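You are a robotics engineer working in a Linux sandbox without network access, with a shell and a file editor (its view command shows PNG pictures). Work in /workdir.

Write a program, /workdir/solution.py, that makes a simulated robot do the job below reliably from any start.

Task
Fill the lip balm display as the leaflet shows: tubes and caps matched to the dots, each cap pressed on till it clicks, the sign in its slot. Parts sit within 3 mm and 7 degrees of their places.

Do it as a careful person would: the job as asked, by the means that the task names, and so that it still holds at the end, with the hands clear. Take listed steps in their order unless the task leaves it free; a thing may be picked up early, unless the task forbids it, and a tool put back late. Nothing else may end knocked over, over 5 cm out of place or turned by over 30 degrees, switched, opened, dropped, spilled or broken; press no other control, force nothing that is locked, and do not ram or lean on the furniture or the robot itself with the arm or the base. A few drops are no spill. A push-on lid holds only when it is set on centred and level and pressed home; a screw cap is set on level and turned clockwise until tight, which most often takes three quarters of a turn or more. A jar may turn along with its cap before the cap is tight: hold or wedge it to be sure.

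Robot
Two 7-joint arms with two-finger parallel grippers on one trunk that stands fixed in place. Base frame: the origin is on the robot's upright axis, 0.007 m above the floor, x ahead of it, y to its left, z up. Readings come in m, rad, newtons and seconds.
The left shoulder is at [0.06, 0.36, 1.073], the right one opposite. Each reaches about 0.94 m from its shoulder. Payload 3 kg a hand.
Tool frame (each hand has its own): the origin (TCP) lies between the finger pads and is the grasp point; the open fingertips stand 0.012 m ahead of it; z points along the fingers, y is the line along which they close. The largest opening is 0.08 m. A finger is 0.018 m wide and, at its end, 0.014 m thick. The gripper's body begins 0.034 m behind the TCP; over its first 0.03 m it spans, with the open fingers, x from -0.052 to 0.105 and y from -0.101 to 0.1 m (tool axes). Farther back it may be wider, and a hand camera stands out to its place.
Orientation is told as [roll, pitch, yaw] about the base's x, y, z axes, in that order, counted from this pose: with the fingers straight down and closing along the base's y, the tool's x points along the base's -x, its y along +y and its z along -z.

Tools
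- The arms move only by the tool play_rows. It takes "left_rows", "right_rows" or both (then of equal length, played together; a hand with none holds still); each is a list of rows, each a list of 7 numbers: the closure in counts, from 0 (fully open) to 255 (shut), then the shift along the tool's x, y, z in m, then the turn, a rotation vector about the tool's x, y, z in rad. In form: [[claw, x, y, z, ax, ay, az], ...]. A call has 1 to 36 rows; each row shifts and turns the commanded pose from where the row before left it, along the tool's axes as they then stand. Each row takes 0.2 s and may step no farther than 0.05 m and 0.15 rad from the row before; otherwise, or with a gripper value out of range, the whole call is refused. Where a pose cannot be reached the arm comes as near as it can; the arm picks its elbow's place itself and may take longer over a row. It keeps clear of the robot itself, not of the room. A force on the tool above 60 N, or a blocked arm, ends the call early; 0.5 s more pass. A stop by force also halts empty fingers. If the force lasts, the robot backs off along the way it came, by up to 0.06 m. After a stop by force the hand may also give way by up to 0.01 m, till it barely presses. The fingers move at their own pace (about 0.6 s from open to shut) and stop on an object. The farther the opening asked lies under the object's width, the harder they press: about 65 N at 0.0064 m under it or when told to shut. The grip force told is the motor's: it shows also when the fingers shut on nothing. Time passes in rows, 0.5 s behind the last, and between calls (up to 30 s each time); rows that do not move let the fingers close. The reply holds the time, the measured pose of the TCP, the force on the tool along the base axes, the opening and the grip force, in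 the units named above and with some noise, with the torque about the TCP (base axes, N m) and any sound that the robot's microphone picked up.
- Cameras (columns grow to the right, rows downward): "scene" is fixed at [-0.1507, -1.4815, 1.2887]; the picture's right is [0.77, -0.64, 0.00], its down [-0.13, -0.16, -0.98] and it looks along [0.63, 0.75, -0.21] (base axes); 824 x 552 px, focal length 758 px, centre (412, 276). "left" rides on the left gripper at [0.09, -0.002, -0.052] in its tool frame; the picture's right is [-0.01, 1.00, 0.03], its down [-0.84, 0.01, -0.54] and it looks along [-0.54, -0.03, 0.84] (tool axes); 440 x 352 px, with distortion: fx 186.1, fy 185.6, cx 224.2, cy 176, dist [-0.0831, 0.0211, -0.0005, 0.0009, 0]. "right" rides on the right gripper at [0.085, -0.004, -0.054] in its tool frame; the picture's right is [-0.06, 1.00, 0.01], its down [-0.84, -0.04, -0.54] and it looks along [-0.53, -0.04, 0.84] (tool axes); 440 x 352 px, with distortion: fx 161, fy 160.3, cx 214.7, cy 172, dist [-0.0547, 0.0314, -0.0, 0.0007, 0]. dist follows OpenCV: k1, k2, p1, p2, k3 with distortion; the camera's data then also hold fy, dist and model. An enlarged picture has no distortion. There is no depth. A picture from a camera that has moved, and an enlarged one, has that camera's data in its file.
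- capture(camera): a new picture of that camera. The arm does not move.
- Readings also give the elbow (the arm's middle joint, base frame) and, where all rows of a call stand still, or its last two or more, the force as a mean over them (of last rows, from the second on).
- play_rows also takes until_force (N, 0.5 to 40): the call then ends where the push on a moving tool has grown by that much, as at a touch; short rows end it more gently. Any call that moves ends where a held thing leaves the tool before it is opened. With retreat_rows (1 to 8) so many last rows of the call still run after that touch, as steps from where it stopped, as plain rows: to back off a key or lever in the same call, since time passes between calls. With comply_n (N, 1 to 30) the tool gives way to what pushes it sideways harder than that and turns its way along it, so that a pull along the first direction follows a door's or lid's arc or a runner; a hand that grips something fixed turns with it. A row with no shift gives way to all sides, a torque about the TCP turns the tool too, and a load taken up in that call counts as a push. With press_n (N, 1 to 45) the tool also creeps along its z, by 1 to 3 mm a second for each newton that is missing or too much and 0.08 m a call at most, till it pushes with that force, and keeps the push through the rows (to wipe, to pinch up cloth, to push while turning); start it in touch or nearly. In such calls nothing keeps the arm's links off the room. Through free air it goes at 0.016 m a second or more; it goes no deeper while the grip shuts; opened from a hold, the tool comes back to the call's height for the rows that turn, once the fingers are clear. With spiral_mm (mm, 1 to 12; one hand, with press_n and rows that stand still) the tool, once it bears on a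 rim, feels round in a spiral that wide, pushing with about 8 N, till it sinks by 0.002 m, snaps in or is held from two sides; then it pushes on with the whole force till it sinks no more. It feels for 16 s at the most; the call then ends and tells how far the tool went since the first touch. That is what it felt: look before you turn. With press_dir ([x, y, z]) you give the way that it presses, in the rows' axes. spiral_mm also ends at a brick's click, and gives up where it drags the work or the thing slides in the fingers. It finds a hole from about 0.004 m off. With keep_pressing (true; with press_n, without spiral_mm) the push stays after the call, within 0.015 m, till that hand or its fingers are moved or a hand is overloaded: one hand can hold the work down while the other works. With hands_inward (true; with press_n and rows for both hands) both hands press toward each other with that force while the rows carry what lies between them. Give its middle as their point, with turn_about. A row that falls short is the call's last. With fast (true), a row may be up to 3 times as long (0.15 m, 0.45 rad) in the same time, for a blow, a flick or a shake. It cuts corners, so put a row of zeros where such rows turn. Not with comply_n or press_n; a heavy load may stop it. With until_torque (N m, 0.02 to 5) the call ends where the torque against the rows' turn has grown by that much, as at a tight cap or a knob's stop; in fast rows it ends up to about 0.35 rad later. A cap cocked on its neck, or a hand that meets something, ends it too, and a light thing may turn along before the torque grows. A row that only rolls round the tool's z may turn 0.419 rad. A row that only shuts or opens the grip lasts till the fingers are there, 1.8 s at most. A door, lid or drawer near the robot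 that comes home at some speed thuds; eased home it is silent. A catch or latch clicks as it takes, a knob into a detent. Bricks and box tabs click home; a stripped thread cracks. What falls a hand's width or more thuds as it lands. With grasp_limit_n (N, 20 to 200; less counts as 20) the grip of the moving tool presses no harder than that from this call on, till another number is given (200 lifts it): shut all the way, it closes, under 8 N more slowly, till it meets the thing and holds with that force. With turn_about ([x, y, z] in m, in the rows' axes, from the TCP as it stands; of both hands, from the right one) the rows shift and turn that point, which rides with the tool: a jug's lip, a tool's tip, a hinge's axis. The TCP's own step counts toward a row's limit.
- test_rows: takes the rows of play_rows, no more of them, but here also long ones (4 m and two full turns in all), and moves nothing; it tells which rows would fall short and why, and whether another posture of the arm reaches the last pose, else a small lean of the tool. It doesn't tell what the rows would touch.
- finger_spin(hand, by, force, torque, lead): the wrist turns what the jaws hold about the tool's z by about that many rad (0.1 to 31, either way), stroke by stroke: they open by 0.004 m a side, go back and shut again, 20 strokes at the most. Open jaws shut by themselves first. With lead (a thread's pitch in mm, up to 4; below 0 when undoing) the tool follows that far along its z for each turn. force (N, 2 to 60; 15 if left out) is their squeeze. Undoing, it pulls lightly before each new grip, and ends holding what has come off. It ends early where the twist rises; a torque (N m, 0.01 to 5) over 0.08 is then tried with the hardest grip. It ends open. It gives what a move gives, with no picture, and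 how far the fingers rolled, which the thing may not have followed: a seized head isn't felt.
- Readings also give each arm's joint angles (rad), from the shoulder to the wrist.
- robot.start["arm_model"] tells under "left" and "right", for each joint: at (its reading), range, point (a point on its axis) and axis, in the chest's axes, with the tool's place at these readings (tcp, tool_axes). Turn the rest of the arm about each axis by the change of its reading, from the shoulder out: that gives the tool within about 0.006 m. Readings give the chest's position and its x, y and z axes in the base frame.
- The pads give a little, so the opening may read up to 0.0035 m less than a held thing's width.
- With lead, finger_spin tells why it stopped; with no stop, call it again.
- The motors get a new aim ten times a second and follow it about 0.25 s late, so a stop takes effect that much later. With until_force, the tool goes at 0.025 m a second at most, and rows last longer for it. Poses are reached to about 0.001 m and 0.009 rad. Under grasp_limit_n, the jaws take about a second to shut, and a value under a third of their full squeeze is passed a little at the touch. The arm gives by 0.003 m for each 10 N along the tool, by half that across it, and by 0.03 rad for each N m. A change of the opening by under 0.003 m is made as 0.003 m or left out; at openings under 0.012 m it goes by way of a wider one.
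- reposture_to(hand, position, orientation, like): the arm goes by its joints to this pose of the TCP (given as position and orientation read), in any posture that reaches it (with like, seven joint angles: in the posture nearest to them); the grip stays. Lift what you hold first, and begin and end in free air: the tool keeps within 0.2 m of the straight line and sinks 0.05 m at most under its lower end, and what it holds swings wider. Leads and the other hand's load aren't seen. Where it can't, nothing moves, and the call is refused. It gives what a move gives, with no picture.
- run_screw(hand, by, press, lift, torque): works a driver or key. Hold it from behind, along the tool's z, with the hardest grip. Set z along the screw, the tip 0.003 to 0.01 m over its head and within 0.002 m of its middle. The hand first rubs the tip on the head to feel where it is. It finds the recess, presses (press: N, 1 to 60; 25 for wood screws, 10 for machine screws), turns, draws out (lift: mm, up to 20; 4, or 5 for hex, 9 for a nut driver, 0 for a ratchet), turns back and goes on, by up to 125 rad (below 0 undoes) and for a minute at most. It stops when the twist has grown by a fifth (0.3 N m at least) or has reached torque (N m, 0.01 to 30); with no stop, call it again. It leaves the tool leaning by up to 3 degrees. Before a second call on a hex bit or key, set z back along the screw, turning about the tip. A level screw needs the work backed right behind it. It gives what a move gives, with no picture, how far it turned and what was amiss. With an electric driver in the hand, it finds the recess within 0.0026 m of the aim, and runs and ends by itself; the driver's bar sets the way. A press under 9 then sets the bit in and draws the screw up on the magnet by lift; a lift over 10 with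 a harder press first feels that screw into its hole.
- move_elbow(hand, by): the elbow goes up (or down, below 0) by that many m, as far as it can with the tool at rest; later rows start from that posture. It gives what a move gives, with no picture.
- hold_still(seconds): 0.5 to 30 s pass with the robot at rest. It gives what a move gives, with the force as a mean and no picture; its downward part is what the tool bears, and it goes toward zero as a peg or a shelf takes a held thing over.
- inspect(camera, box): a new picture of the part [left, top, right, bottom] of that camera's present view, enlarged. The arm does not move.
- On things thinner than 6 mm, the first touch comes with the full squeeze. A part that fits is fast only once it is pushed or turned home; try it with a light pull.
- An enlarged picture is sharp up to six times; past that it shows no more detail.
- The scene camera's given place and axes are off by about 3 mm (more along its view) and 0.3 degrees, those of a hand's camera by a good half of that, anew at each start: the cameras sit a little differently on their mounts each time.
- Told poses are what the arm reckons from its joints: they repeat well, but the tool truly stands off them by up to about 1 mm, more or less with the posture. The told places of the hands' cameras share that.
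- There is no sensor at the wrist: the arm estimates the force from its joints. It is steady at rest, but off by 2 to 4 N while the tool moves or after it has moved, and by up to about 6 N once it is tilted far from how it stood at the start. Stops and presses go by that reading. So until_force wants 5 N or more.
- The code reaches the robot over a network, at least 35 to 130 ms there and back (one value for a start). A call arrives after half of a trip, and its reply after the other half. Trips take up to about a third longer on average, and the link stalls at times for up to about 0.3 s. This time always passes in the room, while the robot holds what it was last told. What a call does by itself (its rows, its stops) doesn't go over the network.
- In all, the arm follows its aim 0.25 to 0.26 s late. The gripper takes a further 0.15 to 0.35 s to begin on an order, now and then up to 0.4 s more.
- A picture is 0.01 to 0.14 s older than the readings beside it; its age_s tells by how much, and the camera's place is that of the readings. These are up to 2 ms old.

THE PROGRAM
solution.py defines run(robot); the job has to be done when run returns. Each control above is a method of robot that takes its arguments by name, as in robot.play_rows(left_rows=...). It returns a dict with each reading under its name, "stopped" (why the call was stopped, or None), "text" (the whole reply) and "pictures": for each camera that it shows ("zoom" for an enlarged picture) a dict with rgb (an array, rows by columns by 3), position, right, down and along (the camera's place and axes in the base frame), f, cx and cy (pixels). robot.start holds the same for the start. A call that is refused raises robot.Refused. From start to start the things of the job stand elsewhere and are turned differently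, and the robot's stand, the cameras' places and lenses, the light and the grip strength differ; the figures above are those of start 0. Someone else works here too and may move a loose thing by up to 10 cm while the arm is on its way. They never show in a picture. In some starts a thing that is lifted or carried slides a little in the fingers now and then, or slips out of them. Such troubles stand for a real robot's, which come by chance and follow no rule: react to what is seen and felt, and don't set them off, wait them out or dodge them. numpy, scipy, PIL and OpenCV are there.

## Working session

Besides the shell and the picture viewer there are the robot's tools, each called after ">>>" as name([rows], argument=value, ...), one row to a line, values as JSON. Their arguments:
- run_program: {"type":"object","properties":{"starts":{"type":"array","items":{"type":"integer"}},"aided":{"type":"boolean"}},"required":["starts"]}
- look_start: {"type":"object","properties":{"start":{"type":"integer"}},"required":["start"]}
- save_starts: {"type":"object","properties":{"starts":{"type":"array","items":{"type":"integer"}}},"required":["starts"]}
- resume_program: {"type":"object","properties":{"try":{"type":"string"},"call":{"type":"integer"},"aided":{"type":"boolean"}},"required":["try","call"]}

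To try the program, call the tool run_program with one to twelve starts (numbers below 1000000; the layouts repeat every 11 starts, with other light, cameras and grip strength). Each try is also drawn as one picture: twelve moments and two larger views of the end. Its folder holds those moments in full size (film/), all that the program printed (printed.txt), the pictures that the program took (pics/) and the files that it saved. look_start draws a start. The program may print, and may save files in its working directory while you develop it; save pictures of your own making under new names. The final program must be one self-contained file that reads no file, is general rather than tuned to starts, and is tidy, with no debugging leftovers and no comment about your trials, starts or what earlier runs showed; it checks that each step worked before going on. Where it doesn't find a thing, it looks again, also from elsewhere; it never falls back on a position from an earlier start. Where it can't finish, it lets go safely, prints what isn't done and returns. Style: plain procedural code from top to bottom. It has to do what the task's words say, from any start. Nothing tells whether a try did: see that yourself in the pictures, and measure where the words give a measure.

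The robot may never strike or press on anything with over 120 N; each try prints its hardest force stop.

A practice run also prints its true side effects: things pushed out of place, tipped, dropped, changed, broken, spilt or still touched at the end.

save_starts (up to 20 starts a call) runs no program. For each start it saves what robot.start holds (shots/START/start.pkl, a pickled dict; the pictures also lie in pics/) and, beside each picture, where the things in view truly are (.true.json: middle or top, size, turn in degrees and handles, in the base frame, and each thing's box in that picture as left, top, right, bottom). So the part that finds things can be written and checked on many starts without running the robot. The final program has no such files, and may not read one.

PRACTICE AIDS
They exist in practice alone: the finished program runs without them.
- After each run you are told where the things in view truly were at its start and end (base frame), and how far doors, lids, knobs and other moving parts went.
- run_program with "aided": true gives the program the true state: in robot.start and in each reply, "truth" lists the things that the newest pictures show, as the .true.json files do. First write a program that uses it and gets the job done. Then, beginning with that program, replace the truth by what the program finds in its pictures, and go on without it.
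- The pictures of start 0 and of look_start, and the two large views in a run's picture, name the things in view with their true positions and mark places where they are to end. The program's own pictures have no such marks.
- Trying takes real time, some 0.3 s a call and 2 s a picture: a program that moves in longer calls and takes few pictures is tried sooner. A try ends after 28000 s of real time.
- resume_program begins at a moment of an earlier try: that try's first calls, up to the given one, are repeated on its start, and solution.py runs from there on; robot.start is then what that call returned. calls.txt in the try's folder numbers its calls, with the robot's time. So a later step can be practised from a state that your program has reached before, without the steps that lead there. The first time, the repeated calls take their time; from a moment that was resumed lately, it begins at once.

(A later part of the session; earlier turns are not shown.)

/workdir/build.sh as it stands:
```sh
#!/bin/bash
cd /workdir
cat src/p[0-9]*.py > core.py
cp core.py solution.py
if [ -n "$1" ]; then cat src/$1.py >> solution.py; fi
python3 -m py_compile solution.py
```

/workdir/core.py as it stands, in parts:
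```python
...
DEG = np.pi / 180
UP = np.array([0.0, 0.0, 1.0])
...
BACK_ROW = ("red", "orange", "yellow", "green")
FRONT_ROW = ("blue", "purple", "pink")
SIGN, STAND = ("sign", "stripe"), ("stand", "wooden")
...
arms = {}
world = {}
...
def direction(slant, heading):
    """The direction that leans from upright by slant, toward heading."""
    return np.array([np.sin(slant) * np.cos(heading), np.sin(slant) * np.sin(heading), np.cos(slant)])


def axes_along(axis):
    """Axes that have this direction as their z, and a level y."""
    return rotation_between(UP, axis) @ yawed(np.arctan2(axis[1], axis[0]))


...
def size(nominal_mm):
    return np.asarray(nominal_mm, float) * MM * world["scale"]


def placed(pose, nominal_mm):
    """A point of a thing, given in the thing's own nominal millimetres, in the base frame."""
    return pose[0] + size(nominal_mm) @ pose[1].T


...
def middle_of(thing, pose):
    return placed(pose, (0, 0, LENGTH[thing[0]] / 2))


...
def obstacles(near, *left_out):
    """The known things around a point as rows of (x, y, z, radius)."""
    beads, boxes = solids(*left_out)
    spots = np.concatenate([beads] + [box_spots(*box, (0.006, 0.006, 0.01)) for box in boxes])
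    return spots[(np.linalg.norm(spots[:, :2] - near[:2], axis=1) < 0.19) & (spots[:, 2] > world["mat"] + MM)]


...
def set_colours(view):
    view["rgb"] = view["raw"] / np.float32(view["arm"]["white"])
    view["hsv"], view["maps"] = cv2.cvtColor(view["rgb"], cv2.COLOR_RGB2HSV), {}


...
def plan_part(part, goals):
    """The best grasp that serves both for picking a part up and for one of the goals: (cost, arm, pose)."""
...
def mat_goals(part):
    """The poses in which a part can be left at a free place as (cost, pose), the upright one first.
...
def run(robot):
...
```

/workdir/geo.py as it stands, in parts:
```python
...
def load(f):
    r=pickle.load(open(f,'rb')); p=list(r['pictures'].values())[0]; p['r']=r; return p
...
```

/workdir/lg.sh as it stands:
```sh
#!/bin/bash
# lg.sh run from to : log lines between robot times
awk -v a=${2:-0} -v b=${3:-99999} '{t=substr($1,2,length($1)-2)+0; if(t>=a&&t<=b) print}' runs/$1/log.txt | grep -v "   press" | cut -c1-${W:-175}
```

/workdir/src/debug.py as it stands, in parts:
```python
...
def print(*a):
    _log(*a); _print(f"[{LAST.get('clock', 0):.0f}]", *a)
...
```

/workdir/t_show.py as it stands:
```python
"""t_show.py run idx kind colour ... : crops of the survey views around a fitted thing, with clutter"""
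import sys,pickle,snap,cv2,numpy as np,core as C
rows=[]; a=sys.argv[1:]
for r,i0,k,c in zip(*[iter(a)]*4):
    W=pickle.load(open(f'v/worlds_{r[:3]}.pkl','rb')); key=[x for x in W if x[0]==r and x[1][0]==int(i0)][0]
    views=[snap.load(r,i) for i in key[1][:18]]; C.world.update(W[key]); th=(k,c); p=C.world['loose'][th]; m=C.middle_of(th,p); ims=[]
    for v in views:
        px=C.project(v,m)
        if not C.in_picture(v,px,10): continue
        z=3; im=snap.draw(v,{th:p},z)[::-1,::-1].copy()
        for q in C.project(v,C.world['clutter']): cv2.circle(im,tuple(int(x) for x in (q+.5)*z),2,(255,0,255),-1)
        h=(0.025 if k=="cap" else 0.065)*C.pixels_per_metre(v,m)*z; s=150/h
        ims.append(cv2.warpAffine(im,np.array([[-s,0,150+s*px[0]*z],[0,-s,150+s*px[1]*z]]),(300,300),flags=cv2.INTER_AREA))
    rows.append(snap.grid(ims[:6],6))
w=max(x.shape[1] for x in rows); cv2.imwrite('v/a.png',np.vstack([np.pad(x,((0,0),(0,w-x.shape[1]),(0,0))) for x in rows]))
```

```bash
cd /workdir && kill -- -$(cat /tmp/bash_jobs.1000/c4363c3c79fd/pid); cat > t_plan4.py <<'E'
"""Monte Carlo: tubes lying by or on the stand"""
import sys,time,pickle,snap,numpy as np,core as C
from core import *
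W=pickle.load(open(f'v/worlds_022.pkl','rb')); rng=np.random.default_rng(0); res={}
for (r,idx),w in W.items():
    if idx[0]!=2: continue
    views=[snap.load(r,i) for i in idx[:12]]; snap.load(r,idx[-1]+1); C.world.update(w); C.world.update(views=views,bumps=[],relayed=[])
    for v in views: v['arm']=C.arms[v['arm']['name']]; C.set_colours(v)
    C.world['loose']={SIGN:w['loose'][SIGN]}; goals=mat_goals(('tube','red'))
    for n in range(9):
        where=('left','front','top')[n%3]; k=rng.integers(7); order=list(BACK_ROW)+list(FRONT_ROW); t='tube',order[k]
        C.world['done']={('tube',c) for c in order[:k]}|({('cap',c) for c in BACK_ROW} if k>3 else set()); C.world['loose']={SIGN:w['loose'][SIGN]}
        while True:
            h=rng.uniform(0,360) if rng.random()<0.5 else (0 if where=='left' else 90)+180*rng.integers(2)+rng.normal()*4; a=direction(90*DEG,h*DEG); gap=max(rng.uniform(-15,30),0)
            ext=32*np.abs(a)+8*np.abs(a[[1,0,2]])
            m=np.array({'left':(rng.uniform(-60,50),90+ext[1]+gap,8.05),'front':(-60-ext[0]-gap,rng.uniform(-80,90),8.05),'top':(rng.uniform(-55,-22),rng.uniform(-80,80),40.05) if rng.random()<.5 else (rng.uniform(-10,30),rng.uniform(-80,80),55.05)}[where])
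            p=placed(w['stand'],m-32*a),axes_along(w['stand'][1]@a); sp=obstacles(p[0],t); b=placed(p,np.linspace(7,57,9)[:,None]*UP)
            if (np.linalg.norm(b[:,None]-sp[:,:3],axis=2)-sp[:,3]).min()>size(7.7): break
        C.world['loose'][t]=p; t0=time.time(); c=plan_part(t,goals)[0]; res.setdefault(where,[]).append(c)
        if c==np.inf: print(r,where,k,m.round(),round(h),middle_of(t,p)[:2],f'{time.time()-t0:.1f}s',flush=True)
for k,v in res.items(): print(k,np.isfinite(v).mean(),np.median(v))
E
time python3 t_plan4.py
```

```text
022_start22 left 5 [ 29. 106.   8.] 15 [0.83 0.06] 1.3s
022_start22 top 5 [-23.  -0.  40.] 273 [ 0.74 -0.02] 1.4s
022_start22 left 6 [-11. 108.   8.] 179 [0.79 0.07] 1.3s
022_start23 front 3 [-71.  34.   8.] 265 [0.72 0.  ] 1.4s
022_start23 top 6 [-29. -44.  40.] 94 [ 0.75 -0.08] 1.4s
022_start23 left 2 [-15. 106.   8.] 195 [0.79 0.06] 1.4s
022_start24 top 3 [ 26. -25.  55.] 84 [ 0.81 -0.09] 1.3s
022_start24 left 5 [49. 99.  8.] 2 [0.82 0.03] 1.3s
022_start26 left 4 [ 19. 101.   8.] 5 [0.8  0.03] 1.5s
022_start26 front 4 [-82. -47.   8.] 72 [ 0.71 -0.11] 1.4s
022_start26 top 2 [-31.  28.  40.] 255 [ 0.76 -0.03] 1.3s
022_start27 left 5 [14. 99.  8.] 183 [0.85 0.12] 1.2s
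022_start27 top 6 [-39. -48.  40.] 86 [0.76 0.01] 1.4s
022_start28 top 6 [ 27. -34.  55.] 264 [0.8  0.07] 1.3s
022_start30 top 3 [  8. -73.  55.] 270 [0.84 0.02] 1.3s
left 0.8 17.223025612023434
front 0.9333333333333333 14.84449939339126
top 0.7666666666666667 21.234459062153412
real	1m49.874s
user	1m49.880s
sys	0m0.155s
```

```bash
cd /workdir && ./build.sh debug && echo "LEAFLET_STEPS[:] = [[SIGN]]" >> solution.py
```

```text
(no output)
```

>>> run_program(starts=[28,29,25,30,21], aided=true)

```text
start 28: the program ran to its end; ended at 120 s after 70 calls; force stops 0; side effects: none; picture: runs/025_start28/film.png
truly, at the start (base frame, m): lip balm display stand middle [0.785, 0.104, 0.767], turned -103.0 degrees; open lip balm tube middle [0.808, 0.308, 0.77], turned -42.0 degrees; open lip balm tube middle [0.805, 0.412, 0.77], turned 148.0 degrees; open lip balm tube middle [0.729, 0.369, 0.77], turned 146.0 degrees; open lip balm tube middle [0.801, 0.278, 0.77], turned -171.0 degrees; open lip balm tube middle [0.73, 0.318, 0.77], turned -125.0 degrees; open lip balm tube middle [0.734, 0.42, 0.77], turned -43.0 degrees; open lip balm tube middle [0.775, 0.385, 0.77], turned 174.0 degrees; header sign middle [0.887, -0.112, 0.781], turned 93.0 degrees; lip balm cap middle [0.825, -0.069, 0.748], turned -64.0 degrees; lip balm cap middle [0.753, -0.18, 0.748], turned -54.0 degrees; lip balm cap middle [0.779, -0.103, 0.748], turned 154.0 degrees; lip balm cap middle [0.803, -0.04, 0.748], turned 104.0 degrees; lip balm cap middle [0.751, -0.061, 0.748], turned 144.0 degrees; lip balm cap middle [0.812, -0.178, 0.748], turned -101.0 degrees; lip balm cap middle [0.806, -0.125, 0.748], turned -167.0 degrees
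truly, at the end (base frame, m): lip balm display stand middle [0.785, 0.104, 0.767], turned -103.0 degrees; open lip balm tube middle [0.809, 0.308, 0.77], turned -42.0 degrees; open lip balm tube middle [0.805, 0.412, 0.77], turned 148.0 degrees; open lip balm tube middle [0.729, 0.369, 0.77], turned 146.0 degrees; open lip balm tube middle [0.802, 0.278, 0.77], turned -171.0 degrees; open lip balm tube middle [0.731, 0.318, 0.77], turned -125.0 degrees; open lip balm tube middle [0.735, 0.42, 0.77], turned -43.0 degrees; open lip balm tube middle [0.775, 0.385, 0.77], turned 174.0 degrees; header sign middle [0.828, 0.095, 0.821], turned 77.0 degrees; lip balm cap middle [0.825, -0.069, 0.748], turned -64.0 degrees; lip balm cap middle [0.754, -0.18, 0.748], turned -54.0 degrees; lip balm cap middle [0.779, -0.103, 0.748], turned 154.0 degrees; lip balm cap middle [0.804, -0.04, 0.748], turned 104.0 degrees; lip balm cap middle [0.752, -0.061, 0.748], turned 144.0 degrees; lip balm cap middle [0.813, -0.178, 0.748], turned -101.0 degrees; lip balm cap middle [0.807, -0.125, 0.748], turned -167.0 degrees
[120] The display is filled.

start 29: the program ran to its end; ended at 770 s after 447 calls; force stops 0; side effects: none; picture: runs/025_start29/film.png
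truly, at the start (base frame, m): lip balm display stand middle [0.779, -0.002, 0.771], turned -77.0 degrees; open lip balm tube middle [0.77, 0.301, 0.773], turned 19.0 degrees; open lip balm tube middle [0.832, 0.223, 0.773], turned 135.0 degrees; open lip balm tube middle [0.816, 0.263, 0.773], turned -124.0 degrees; open lip balm tube middle [0.769, 0.25, 0.773], turned -51.0 degrees; open lip balm tube middle [0.763, 0.222, 0.773], turned 151.0 degrees; open lip balm tube middle [0.83, 0.172, 0.773], turned 88.0 degrees; open lip balm tube middle [0.817, 0.306, 0.773], turned 150.0 degrees; header sign middle [0.881, -0.231, 0.785], turned 88.0 degrees; lip balm cap middle [0.725, -0.225, 0.752], turned -6.0 degrees; lip balm cap middle [0.723, -0.276, 0.752], turned -68.0 degrees; lip balm cap middle [0.75, -0.15, 0.752], turned -78.0 degrees; lip balm cap middle [0.796, -0.292, 0.752], turned 21.0 degrees; lip balm cap middle [0.813, -0.269, 0.752], turned 102.0 degrees; lip balm cap middle [0.806, -0.15, 0.752], turned -61.0 degrees; lip balm cap middle [0.8, -0.19, 0.752], turned -128.0 degrees
truly, at the end (base frame, m): lip balm display stand middle [0.793, -0.004, 0.771], turned -75.0 degrees; open lip balm tube middle [0.776, 0.299, 0.773], turned 20.0 degrees; open lip balm tube middle [0.84, 0.222, 0.773], turned 137.0 degrees; open lip balm tube middle [0.823, 0.262, 0.773], turned -123.0 degrees; open lip balm tube middle [0.776, 0.248, 0.773], turned -50.0 degrees; open lip balm tube middle [0.771, 0.219, 0.773], turned 153.0 degrees; open lip balm tube middle [0.839, 0.171, 0.773], turned 90.0 degrees; open lip balm tube middle [0.823, 0.304, 0.773], turned 151.0 degrees; header sign middle [0.836, 0.007, 0.825], turned 105.0 degrees; lip balm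 cap middle [0.745, -0.228, 0.752], turned -5.0 degrees; lip balm cap middle [0.745, -0.279, 0.752], turned -66.0 degrees; lip balm cap middle [0.768, -0.153, 0.752], turned -77.0 degrees; lip balm cap middle [0.818, -0.294, 0.752], turned 23.0 degrees; lip balm cap middle [0.835, -0.271, 0.752], turned 104.0 degrees; lip balm cap middle [0.824, -0.151, 0.752], turned -59.0 degrees; lip balm cap middle [0.82, -0.191, 0.752], turned -126.0 degrees
[102] Trouble: the red cap is no longer where it was
[162] Trouble: not found: sign
[240] Trouble: not found: sign
[316] Trouble: not found: sign
[391] Trouble: not found: sign
[465] Trouble: not found: sign
[539] Trouble: not found: sign
[610] Trouble: not found: sign
[682] Trouble: not found: sign
[751] Trouble: not found: sign
[770] Not done: sign

start 25: the program ran to its end; ended at 109 s after 67 calls; force stops 0; side effects: none; picture: runs/025_start25/film.png
truly, at the start (base frame, m): lip balm display stand middle [0.766, 0.146, 0.768], turned -104.0 degrees; open lip balm tube middle [0.812, 0.296, 0.77], turned -9.0 degrees; open lip balm tube middle [0.797, 0.347, 0.77], turned -14.0 degrees; open lip balm tube middle [0.758, 0.278, 0.77], turned -57.0 degrees; open lip balm tube middle [0.796, 0.375, 0.77], turned 63.0 degrees; open lip balm tube middle [0.716, 0.385, 0.77], turned -31.0 degrees; open lip balm tube middle [0.73, 0.328, 0.77], turned 132.0 degrees; open lip balm tube middle [0.793, 0.423, 0.77], turned -102.0 degrees; header sign middle [0.866, -0.101, 0.781], turned 105.0 degrees; lip balm cap middle [0.749, -0.086, 0.75], turned -110.0 degrees; lip balm cap middle [0.838, -0.078, 0.75], turned 151.0 degrees; lip balm cap middle [0.827, -0.112, 0.75], turned -169.0 degrees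; lip balm cap middle [0.825, -0.033, 0.75], turned -74.0 degrees; lip balm cap middle [0.755, -0.155, 0.75], turned 165.0 degrees; lip balm cap middle [0.83, -0.15, 0.75], turned 38.0 degrees; lip balm cap middle [0.742, -0.056, 0.75], turned 103.0 degrees
truly, at the end (base frame, m): lip balm display stand middle [0.774, 0.146, 0.768], turned -103.0 degrees; open lip balm tube middle [0.817, 0.297, 0.77], turned -8.0 degrees; open lip balm tube middle [0.801, 0.348, 0.77], turned -13.0 degrees; open lip balm tube middle [0.763, 0.278, 0.77], turned -56.0 degrees; open lip balm tube middle [0.799, 0.376, 0.77], turned 64.0 degrees; open lip balm tube middle [0.719, 0.385, 0.77], turned -30.0 degrees; open lip balm tube middle [0.734, 0.328, 0.77], turned 133.0 degrees; open lip balm tube middle [0.795, 0.424, 0.77], turned -101.0 degrees; header sign middle [0.815, 0.136, 0.819], turned 77.0 degrees; lip balm cap middle [0.76, -0.087, 0.75], turned -109.0 degrees; lip balm cap middle [0.85, -0.076, 0.75], turned 152.0 degrees; lip balm cap middle [0.839, -0.11, 0.75], turned -168.0 degrees; lip balm cap middle [0.836, -0.031, 0.75], turned -73.0 degrees; lip balm cap middle [0.768, -0.156, 0.75], turned 166.0 degrees; lip balm cap middle [0.843, -0.149, 0.75], turned 39.0 degrees; lip balm cap middle [0.754, -0.056, 0.75], turned 104.0 degrees
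[109] The display is filled.

start 30: the program ran to its end; ended at 107 s after 64 calls; force stops 0; side effects: none; picture: runs/025_start30/film.png
truly, at the start (base frame, m): lip balm display stand middle [0.806, 0.076, 0.766], turned -69.0 degrees; open lip balm tube middle [0.74, 0.222, 0.769], turned -2.0 degrees; open lip balm tube middle [0.805, 0.33, 0.769], turned -77.0 degrees; open lip balm tube middle [0.77, 0.25, 0.769], turned 163.0 degrees; open lip balm tube middle [0.813, 0.267, 0.769], turned 147.0 degrees; open lip balm tube middle [0.8, 0.209, 0.769], turned 143.0 degrees; open lip balm tube middle [0.82, 0.298, 0.769], turned -81.0 degrees; open lip balm tube middle [0.778, 0.302, 0.769], turned -102.0 degrees; header sign middle [0.904, -0.167, 0.78], turned 93.0 degrees; lip balm cap middle [0.76, -0.21, 0.748], turned 176.0 degrees; lip balm cap middle [0.819, -0.114, 0.748], turned 91.0 degrees; lip balm cap middle [0.837, -0.27, 0.748], turned 179.0 degrees; lip balm cap middle [0.802, -0.196, 0.748], turned -119.0 degrees; lip balm cap middle [0.75, -0.171, 0.748], turned -117.0 degrees; lip balm cap middle [0.823, -0.169, 0.748], turned -154.0 degrees; lip balm cap middle [0.754, -0.133, 0.748], turned 101.0 degrees
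truly, at the end (base frame, m): lip balm display stand middle [0.806, 0.076, 0.766], turned -69.0 degrees; open lip balm tube middle [0.74, 0.222, 0.769], turned -2.0 degrees; open lip balm tube middle [0.805, 0.33, 0.769], turned -77.0 degrees; open lip balm tube middle [0.77, 0.25, 0.769], turned 163.0 degrees; open lip balm tube middle [0.813, 0.267, 0.769], turned 147.0 degrees; open lip balm tube middle [0.8, 0.209, 0.769], turned 143.0 degrees; open lip balm tube middle [0.82, 0.298, 0.769], turned -81.0 degrees; open lip balm tube middle [0.778, 0.302, 0.769], turned -102.0 degrees; header sign middle [0.847, 0.091, 0.818], turned 111.0 degrees; lip balm cap middle [0.76, -0.21, 0.748], turned 176.0 degrees; lip balm cap middle [0.819, -0.114, 0.748], turned 91.0 degrees; lip balm cap middle [0.837, -0.27, 0.748], turned 179.0 degrees; lip balm cap middle [0.802, -0.196, 0.748], turned -119.0 degrees; lip balm cap middle [0.75, -0.171, 0.748], turned -117.0 degrees; lip balm cap middle [0.823, -0.169, 0.748], turned -154.0 degrees; lip balm cap middle [0.754, -0.133, 0.748], turned 101.0 degrees
[107] The display is filled.

start 21: the program ran to its end; ended at 74 s after 53 calls; force stops 0; side effects: none; picture: runs/025_start21/film.png
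truly, at the start (base frame, m): lip balm display stand middle [0.777, 0.019, 0.777], turned -93.0 degrees; open lip balm tube middle [0.769, 0.311, 0.779], turned -154.0 degrees; open lip balm tube middle [0.834, 0.335, 0.779], turned 172.0 degrees; open lip balm tube middle [0.822, 0.212, 0.779], turned 94.0 degrees; open lip balm tube middle [0.746, 0.257, 0.779], turned -43.0 degrees; open lip balm tube middle [0.744, 0.222, 0.779], turned -17.0 degrees; open lip balm tube middle [0.831, 0.26, 0.779], turned -1.0 degrees; open lip balm tube middle [0.806, 0.181, 0.779], turned -158.0 degrees; header sign middle [0.897, -0.224, 0.791], turned 91.0 degrees; lip balm cap middle [0.802, -0.211, 0.757], turned 132.0 degrees; lip balm cap middle [0.738, -0.256, 0.757], turned -71.0 degrees; lip balm cap middle [0.802, -0.267, 0.757], turned 45.0 degrees; lip balm cap middle [0.733, -0.165, 0.757], turned 13.0 degrees; lip balm cap middle [0.808, -0.296, 0.757], turned 85.0 degrees; lip balm cap middle [0.801, -0.166, 0.757], turned -36.0 degrees; lip balm cap middle [0.747, -0.214, 0.757], turned -36.0 degrees
truly, at the end (base frame, m): lip balm display stand middle [0.777, 0.019, 0.777], turned -93.0 degrees; open lip balm tube middle [0.769, 0.311, 0.779], turned -154.0 degrees; open lip balm tube middle [0.834, 0.335, 0.779], turned 172.0 degrees; open lip balm tube middle [0.822, 0.212, 0.779], turned 94.0 degrees; open lip balm tube middle [0.746, 0.257, 0.779], turned -43.0 degrees; open lip balm tube middle [0.744, 0.222, 0.779], turned -17.0 degrees; open lip balm tube middle [0.831, 0.26, 0.779], turned -1.0 degrees; open lip balm tube middle [0.806, 0.181, 0.779], turned -158.0 degrees; header sign middle [0.822, 0.017, 0.832], turned 87.0 degrees; lip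 balm cap middle [0.802, -0.211, 0.757], turned 132.0 degrees; lip balm cap middle [0.738, -0.256, 0.757], turned -71.0 degrees; lip balm cap middle [0.802, -0.267, 0.757], turned 45.0 degrees; lip balm cap middle [0.733, -0.165, 0.757], turned 13.0 degrees; lip balm cap middle [0.808, -0.296, 0.757], turned 85.0 degrees; lip balm cap middle [0.801, -0.166, 0.757], turned -36.0 degrees; lip balm cap middle [0.747, -0.214, 0.757], turned -36.0 degrees
[74] The display is filled.
```

```bash
cd /workdir && cat > mv.sh <<'E'
#!/bin/bash
awk -v a=${2:-0} -v b=${3:-99999} '{t=substr($1,2,length($1)-2)+0; if(t>=a&&t<=b) print}' runs/$1/moves.txt | sed -E 's/ q=\[[^]]*\]//; s/"(left|right) joints allow[^"]*"//g; s/ +/ /g' | cut -c1-${W:-190}
E
chmod +x mv.sh; ./lg.sh 025_start29 20 135; ./mv.sh 025_start29 30 60; echo; ./lg.sh 025_start25 20 60;  ./mv.sh 025_start25 30 55
```

```text
[42] pick_sign #15 [(0.0025, array([ 1. , -0.5,  0. ]))]
[50] measure_sign_in_hand #16 in_hand=[-52.82   0.    71.43] ang=1.2 err=[ 0.55  2.04 -0.1 ] true tilt=1 mine=1.4
[53] plan_take_over #16 cost=1.9 left p=[689.78  53.01 983.33] spin=-90 tilt=29 stretch=0.582 giver right p=[689.4 -48.8 980.1] spin=90 tilt=0 stretch=0.624
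[74] hand_over #16 w=0.0025
[84] measure_sign_in_hand #19 in_hand=[-7.44 -0.   89.9 ] ang=-30.1 err=[-1.05  1.22 -0.69] true tilt=0 mine=0.2
[84] corner_depths #19 [-29.09 -29.46] at [ 0.   -0.36 29.27] F=[ 1.4  2.6 -0.1]
[86] measure_sign_in_hand #21 in_hand=[-7.69 -0.   90.09] ang=-29.9 err=[-0.28  1.16 -0.74] true tilt=4 mine=4.0
[86] corner_depths #21 [-18.15  -8.52] at [-0.15 -2.27 13.34] F=[0.7 0.7 0.2]
[86] measure_near_end #21 in_hand=[-7.69  0.15 90.09] ang=-29.9
[89] measure_sign_in_hand #22 in_hand=[-7.58  0.15 90.33] ang=-30.0 err=[-0.44  0.66 -1.39] true tilt=4 mine=4.1
[89] corner_depths #22 [-4.55  5.16] at [ 0.56 -3.   -0.31] F=[1.6 1.1 1.7]
[92] measure_sign_in_hand #23 in_hand=[-7.83  0.15 90.32] ang=-29.9 err=[-0.54  1.31 -0.85] true tilt=0 mine=0.0
[92] corner_depths #23 [17.91 17.85] at [  0.27  -0.23 -17.88] F=[0.5 1.1 6.3]
[92] enter_slot #23 True lean=0 aside=0.0
[97] insert_sign #23 [ 0.27 -0.23 -0.27] F=[ 0.7  1.  -1.6]
[97] confirm_sign #25 not right [-1.56 -0.46 -0.71] [-1.76 -0.1 ]
[97] plan_sign #25 cost=1.7 left p=[823.73  57.23 854.03] spin=-77 tilt=30 stretch=0.684 [-7.14 -0.   88.84] slot=(np.float64(1.069380014811032e-05), 0.0)
[102] Trouble: the red cap is no longer where it was
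[118] find_things #38 0.00 views=12
[129] find_things #44 0.00 views=18
[30.8] travel>travel>move r at=[ 874.6 -279.7 906. ] miss=[-0.35 0.26 -0.57] [-0.1 -0.1 0.1] F=[ 0.6 -0.1 -0.2] T=[ 0.23 0.05 -0.14] w=34.5 g=0.0 []
[32.7] pick_sign>approach>move r at=[ 875. -279.7 844.2] miss=[0.05 0.26 0.34] [-0.1 -0.1 0.1] F=[0.9 0.3 0.4] T=[ 0.15 0.14 -0.21] w=34.5 g=0.0 []
[33.7] pick_sign>approach r at=[ 879.5 -280.7 839.5] miss=[ 0.18 -0.32 -0.36] [-0.1 0. -0.2] F=[-0.1 0.3 -0.6] T=[ 0.13 0.02 -0.02] w=34.5 g=0.0 []
[35.7] pick_sign>approach>lower_till_touch r at=[ 879.7 -280.5 813.7] miss=[ 0.38 -0.12 -0.47] [-0.1 0. -0.2] F=[ 0.2 -1. 0.4] T=[ 0.15 -0.02 0.11] w=34.5 g=0.1 []
[37.2] pick_sign>grip>set_fingers r at=[ 878.2 -279.8 813.9] miss=[-1.5 0.7 0.2] [-0.1 0.9 0.5] F=[-3.4 -1.2 0.5] T=[0.26 0.36 0.15] w=4.7 g=25.8 []
[38.4] pick_sign>grip>set_fingers r at=[ 878.1 -279.8 814. ] miss=[-0.1 0. 0.1] [-0.1 0.9 0.5] F=[-3.2 -1.2 0.6] T=[0.25 0.38 0.16] w=4.7 g=26.3 []
[39.5] pick_sign>grip>set_fingers r at=[ 878.1 -279.8 814. ] miss=[-0.1 0. 0.1] [-0.1 0.9 0.5] F=[-3.3 -1.3 0.7] T=[0.24 0.4 0.16] w=4.7 g=26.3 []
[41.7] work_on>pick_sign r at=[ 879.9 -280.5 832.7] miss=[ 1.7 -0.7 0.8] [-0.1 0. 0.1] F=[ 1. -0.5 0. ] T=[ 0.14 0.03 -0.18] w=2.5 g=25.9 []
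[46.7] travel>travel>move r at=[689.3 -48.7 980.2] miss=[-0.7 0.21 0.07] [ 0.1 -0.1 -0.2] F=[ 0.4 -0.4 0.2] T=[0.16 0.1 0.03] w=2.5 g=26.0 []
[49.9] travel>travel>move l at=[ 434.7 110.5 1041.8] miss=[0.07 0.15 0.33] [ 0. -0. -0.1] F=[ 1.4 1.5 -0.2] T=[-0.05 -0.17 -0.03] w=80.0 g=0.1 []
[53.1] travel>travel>move l at=[ 600.3 430. 1040. ] miss=[0.3 0. 0. ] [0.1 0.1 0.1] F=[ 1.8 2. -0.2] T=[-0.2 -0.03 -0.01] w=80.0 g=0.1 []
[58.9] travel>travel>move l at=[ 689.7 76.9 1026.3] miss=[-0.08 -0.08 -0.91] [-0.1 0. -0.3] F=[0.9 1.7 0.9] T=[-0.05 0.04 -0.2 ] w=22.2 g=0.0 []

[43] pick_sign #15 [(0.0022, array([ 0.8, -2.2, -1.9]))]
[50] measure_sign_in_hand #16 in_hand=[-46.44  -0.    69.41] ang=0.4 err=[-0.33  0.36 -1.  ] true tilt=1 mine=0.4
[54] plan_take_over #16 cost=3.8 left p=[690.6   47.6  974.59] spin=-90 tilt=40 stretch=0.571 giver right p=[690.9 -46.7 974.6] spin=90 tilt=0 stretch=0.626
[31.6] travel>travel>move r at=[ 875.2 -145.1 905.7] miss=[-0.74 -0. -0.38] [-0. 0.2 -0.2] F=[ 1.7 -2. -1. ] T=[0.26 0.34 0.2 ] w=34.2 g=0.1 []
[33.5] pick_sign>approach>move r at=[ 876.4 -145.6 840. ] miss=[ 0.46 -0.5 -0.25] [-0. 0.2 -0.2] F=[ 2.6 -1.4 -1. ] T=[0.12 0.53 0.04] w=34.2 g=0.0 []
[34.5] pick_sign>approach r at=[ 878.2 -144.4 836.2] miss=[-0.39 -0.02 0.2 ] [-0. 0.2 -0.2] F=[ 0.1 -1.1 -1.6] T=[0.11 0.26 0.06] w=34.2 g=0.0 []
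[36.5] pick_sign>approach>lower_till_touch r at=[ 878.9 -144.1 810.1] miss=[ 0.31 0.28 -0.44] [-0. 0.2 -0.2] F=[ 0.9 -1.8 -1.3] T=[0.26 0.3 0.23] w=34.2 g=0.0 []
[38.1] pick_sign>grip>set_fingers r at=[ 878.2 -144.1 810. ] miss=[-0.7 0. -0.1] [-0. 0.5 -0.2] F=[-3.9 -1.5 -1.6] T=[0.14 0.22 0.1 ] w=2.2 g=43.1 []
[39.2] pick_sign>grip>set_fingers r at=[ 878.3 -144.1 810.1] miss=[0.1 0. 0.1] [-0. 0.5 -0.2] F=[-3.7 -1.4 -1.6] T=[0.16 0.21 0.11] w=2.2 g=43.1 []
[40.4] pick_sign>grip>set_fingers r at=[ 878.3 -144.2 810.8] miss=[ 0.1 -0.1 0.8] [-0.2 0.3 -0.3] F=[-1.2 -0.4 -2.1] T=[0.14 0.43 0.07] w=2.2 g=22.1 []
[42.6] work_on>pick_sign r at=[ 878.6 -143.5 828.4] miss=[ 0.3 0.7 -0.4] [-0.3 0.1 -0.2] F=[ 0.8 -2.2 -1.9] T=[0.22 0.18 0.13] w=2.2 g=21.7 []
[47.1] travel>travel>move r at=[690.9 -46.7 974.5] miss=[ 0.9 -0.55 -0.31] [-0. 0.2 0.2] F=[ 1.2 -1.7 -1.3] T=[0.15 0.2 0.01] w=2.2 g=21.5 []
[50.5] travel>travel>move l at=[ 435.5 108.7 1039.7] miss=[-0.04 -0.75 0.06] [ 0. -0. 0.1] F=[-1.3 0.1 0.4] T=[ 0.05 -0.08 0.06] w=80.1 g=0.1 []
[53.9] travel>travel>move l at=[ 599.9 430.2 1040.1] miss=[-0.1 0.2 0.1] [-0. -0.2 -0.2] F=[ 0. -0.2 1.2] T=[ 0.04 0.07 -0.06] w=80.1 g=0.1 []
```

```bash
cd /workdir && cat > tl.py <<'E'
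"""timeline of the true stand/sign positions"""
import sys,pickle,numpy as np,snap
r=sys.argv[1]; T=pickle.load(open(f'runs/{r}/truths.pkl','rb')); S=snap.run(r)[0]; last={}
for i,(t,s) in enumerate(zip(T,S)):
    for x in t or []:
        k=x['name'][-5:]
        if k in ('stand',' sign') and (k not in last or np.linalg.norm(np.subtract(last[k],x['centre']))>0.0015):
            last[k]=x['centre']; print(i,round(s[4]),s[3],k,x['centre'],x['yaw'],x['tilt'])
E
python3 tl.py 025_start29; python3 tl.py 025_start25; grep plan_sign runs/025_start2[59]/log.txt | cut -c1-170;  ./mv.sh 025_start29 84 103; ./mv.sh 025_start25 88 110
```

```text
0 2 g>calibrate_camera stand [0.779, -0.002, 0.771] -77.0 0
0 2 g>calibrate_camera  sign [0.881, -0.231, 0.785] 88.0 0
16 50 hand_over>look_at stand [0.793, -0.004, 0.771] -75.0 0
16 50 hand_over>look_at  sign [0.689, 0.001, 0.952] 90.0 1
17 76 carry_sign>look_at  sign [0.825, 0.007, 0.951] 103.0 0
18 78 carry_sign>look_at  sign [0.838, 0.007, 0.95] 105.0 0
19 84 view_of_sign>look_at  sign [0.839, 0.007, 0.872] 105.0 0
20 86 enter_slot>look_at  sign [0.838, 0.008, 0.856] 105.0 4
22 89 view_of_sign>look_at  sign [0.839, 0.008, 0.843] 105.0 4
23 92 view_of_sign>look_at  sign [0.839, 0.007, 0.825] 105.0 0
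24 97 view_of_sign>look_at  sign [0.836, 0.007, 0.825] 105.0 4
0 3 g>calibrate_camera stand [0.766, 0.146, 0.768] -104.0 0
0 3 g>calibrate_camera  sign [0.866, -0.101, 0.781] 105.0 0
16 50 hand_over>look_at stand [0.774, 0.146, 0.768] -103.0 0
16 50 hand_over>look_at  sign [0.691, -0.001, 0.947] 90.0 1
17 78 carry_sign>look_at  sign [0.805, 0.134, 0.947] 76.0 3
18 80 carry_sign>look_at  sign [0.814, 0.137, 0.946] 77.0 3
19 86 view_of_sign>look_at  sign [0.813, 0.137, 0.866] 77.0 3
20 88 enter_slot>look_at  sign [0.813, 0.136, 0.848] 77.0 5
22 92 view_of_sign>look_at  sign [0.815, 0.136, 0.836] 77.0 5
23 95 view_of_sign>look_at  sign [0.816, 0.136, 0.819] 77.0 2
runs/025_start25/log.txt:[15] plan_sign #13 cost=17.2 right p=[ 875.94 -145.1   810.25] spin=105 tilt=18 stretch=0.702 [-46.15   0.    69.86] slot=(inf, 0.0)
runs/025_start29/log.txt:[15] plan_sign #13 cost=14.7 right p=[ 874.95 -279.96  813.86] spin=88 tilt=16 stretch=0.683 [-48.91   0.    73.83] slot=(np.float64(12.526801749
runs/025_start29/log.txt:[97] plan_sign #25 cost=1.7 left p=[823.73  57.23 854.03] spin=-77 tilt=30 stretch=0.684 [-7.14 -0.   88.84] slot=(np.float64(1.069380014811032e-
[85.6] enter_slot>move l at=[824. 61. 882.8] miss=[-0.06 0.43 0.71] [ 0.2 -0.1 -0.1] F=[0.7 0.7 0.2] T=[ 0.07 0. -0.18] w=2.5 g=25.8 []
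[87.0] enter_slot>move l at=[824.3 60.4 879. ] miss=[ 0.09 -0.04 -0.27] [-0.1 -0.1 -0.1] F=[-0.3 1.3 1.1] T=[-0.25 -0.05 0.01] w=2.5 g=26.4 []
[88.1] <genexpr>>enter_slot l at=[824.3 60.2 876.6] miss=[ 0.35 -0.42 -0.97] [-0.1 -0.1 -0.1] F=[0. 1.1 1.5] T=[-0.19 -0.18 -0.03] w=2.5 g=26.4 []
[89.0] enter_slot>go l at=[824.6 60.6 869.3] miss=[0.3 0.4 0.7] [-0.1 -0.2 -0. ] F=[1.6 1.1 1.7] T=[-0.02 -0.04 -0.25] w=2.5 g=26.0 []
[90.3] enter_slot>go l at=[823.4 61. 866.7] miss=[-0.59 -0.36 -0.44] [ 0. -0.1 -0.1] F=[1.1 1. 0.7] T=[-0.01 0.17 -0.22] w=2.5 g=25.8 []
[91.8] enter_slot>go l at=[825.1 58.4 855.5] miss=[0.24 0.3 3.52] [-0. -0. -0.1] F=[0.5 1.1 6.3] T=[0.01 0.06 0. ] w=2.5 g=26.3 []
[93.7] insert_sign>let_go>set_fingers l at=[825.1 58.5 855.5] miss=[0. 0.1 0. ] [-0. 0.1 -0. ] F=[0.7 1.3 1.4] T=[-0.11 0.01 -0.02] w=22.5 g=0.0 []
[95.4] insert_sign>move l at=[825.1 58.2 886.9] miss=[ 0. -0.2 -3.6] [-0. 0.1 -0. ] F=[ 1.4 0.9 -1.9] T=[-0.39 -0.02 -0.24] w=22.5 g=0.0 []
[96.8] insert_sign>move l at=[825.2 58.2 890.5] miss=[ 0.1 -0.2 -0. ] [-0. 0.1 -0. ] F=[ 0.7 1. -1.6] T=[-0.3 -0.12 -0.32] w=22.5 g=0.1 []
[100.3] travel>travel>move r at=[ 601.3 -429.8 1040. ] miss=[1.3 0.2 0. ] [-0.1 -0.1 -0. ] F=[ 1.1 -0.9 2.1] T=[ 0.3 0.16 -0.13] w=80.0 g=0.1 []
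[102.1] travel>travel>move l at=[824. 57.1 906.5] miss=[ 0.27 -0.13 -0.07] [ 0.1 0.1 -0. ] F=[1.9 2.1 0.6] T=[-0.15 0.3 -0.14] w=33.5 g=0.0 []
[88.1] enter_slot>move l at=[822.9 186.1 873. ] miss=[-0.33 -0.36 -0.37] [0.1 0.1 0.1] F=[ 2.3 -0.3 1.1] T=[ 0.13 0.23 -0.1 ] w=2.2 g=21.0 []
[89.5] enter_slot>move l at=[824.9 186.6 870. ] miss=[0.27 0.02 0.01] [-0.1 0.1 -0.1] F=[ 2.1 -0.1 0.3] T=[ 0.02 0.23 -0.09] w=2.2 g=22.0 []
[90.7] <genexpr>>enter_slot l at=[825.4 186.5 867.9] miss=[ 0.88 -0.15 -0.11] [-0.1 0.1 -0.1] F=[1.2 0.2 0.7] T=[0.04 0.13 0.03] w=2.2 g=21.7 []
[91.9] enter_slot>go l at=[825.3 186.8 860.3] miss=[-0.51 0.39 0.39] [-0.1 0.1 -0.1] F=[0. 0.8 1.8] T=[0.11 0.04 0.13] w=2.2 g=21.8 []
[93.0] enter_slot>go l at=[826.1 188. 858.4] miss=[-0.08 0.27 -0.05] [-0. 0.2 -0.2] F=[-0.3 -2.7 0.5] T=[0.26 0.05 0.06] w=2.2 g=21.4 []
[95.0] enter_slot>go l at=[825.9 184.8 847.3] miss=[-0.31 0.36 2.99] [-0.1 0.4 -0.1] F=[-0.1 -0.1 1.2] T=[0.14 0.17 0.02] w=2.2 g=21.4 [, "stopped in row 5 (left hand): the force on the tool
[96.8] insert_sign>let_go>set_fingers l at=[825.8 184.8 847.3] miss=[-0.1 0. 0. ] [-0.2 -0.2 -0. ] F=[ 1. -1.3 -0.2] T=[ 0.13 0.1 -0.08] w=22.4 g=0.0 []
[98.5] insert_sign>move l at=[824.2 185. 882.2] miss=[ 0.09 -0.2 -0.05] [-0.2 -0.2 -0. ] F=[1.5 0.4 0. ] T=[ 0.05 0.09 -0.16] w=22.4 g=0.0 []
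[102.6] travel>travel>move r at=[ 599.8 -431.6 1038.3] miss=[-0.2 -1.6 -1.7] [ 0.2 0.4 -0.2] F=[ 0.2 -0.9 -0.5] T=[0.15 0.2 0.16] w=79.2 g=0.0 []
[103.7] travel>travel>move r at=[ 600.4 -429.3 1039.4] miss=[ 0.4 0.7 -0.6] [ 0.2 0.3 -0.1] F=[ 0.8 -0.8 -1.6] T=[0.14 0.24 0.1 ] w=79.2 g=0.2 []
[109.1] travel>travel>move l at=[ 600.3 429.5 1040. ] miss=[ 0.3 -0.5 0. ] [0. 0.2 0. ] F=[ 0.6 -1.4 0.6] T=[ 0.31 0.17 -0.11] w=22.4 g=0.0 []
```

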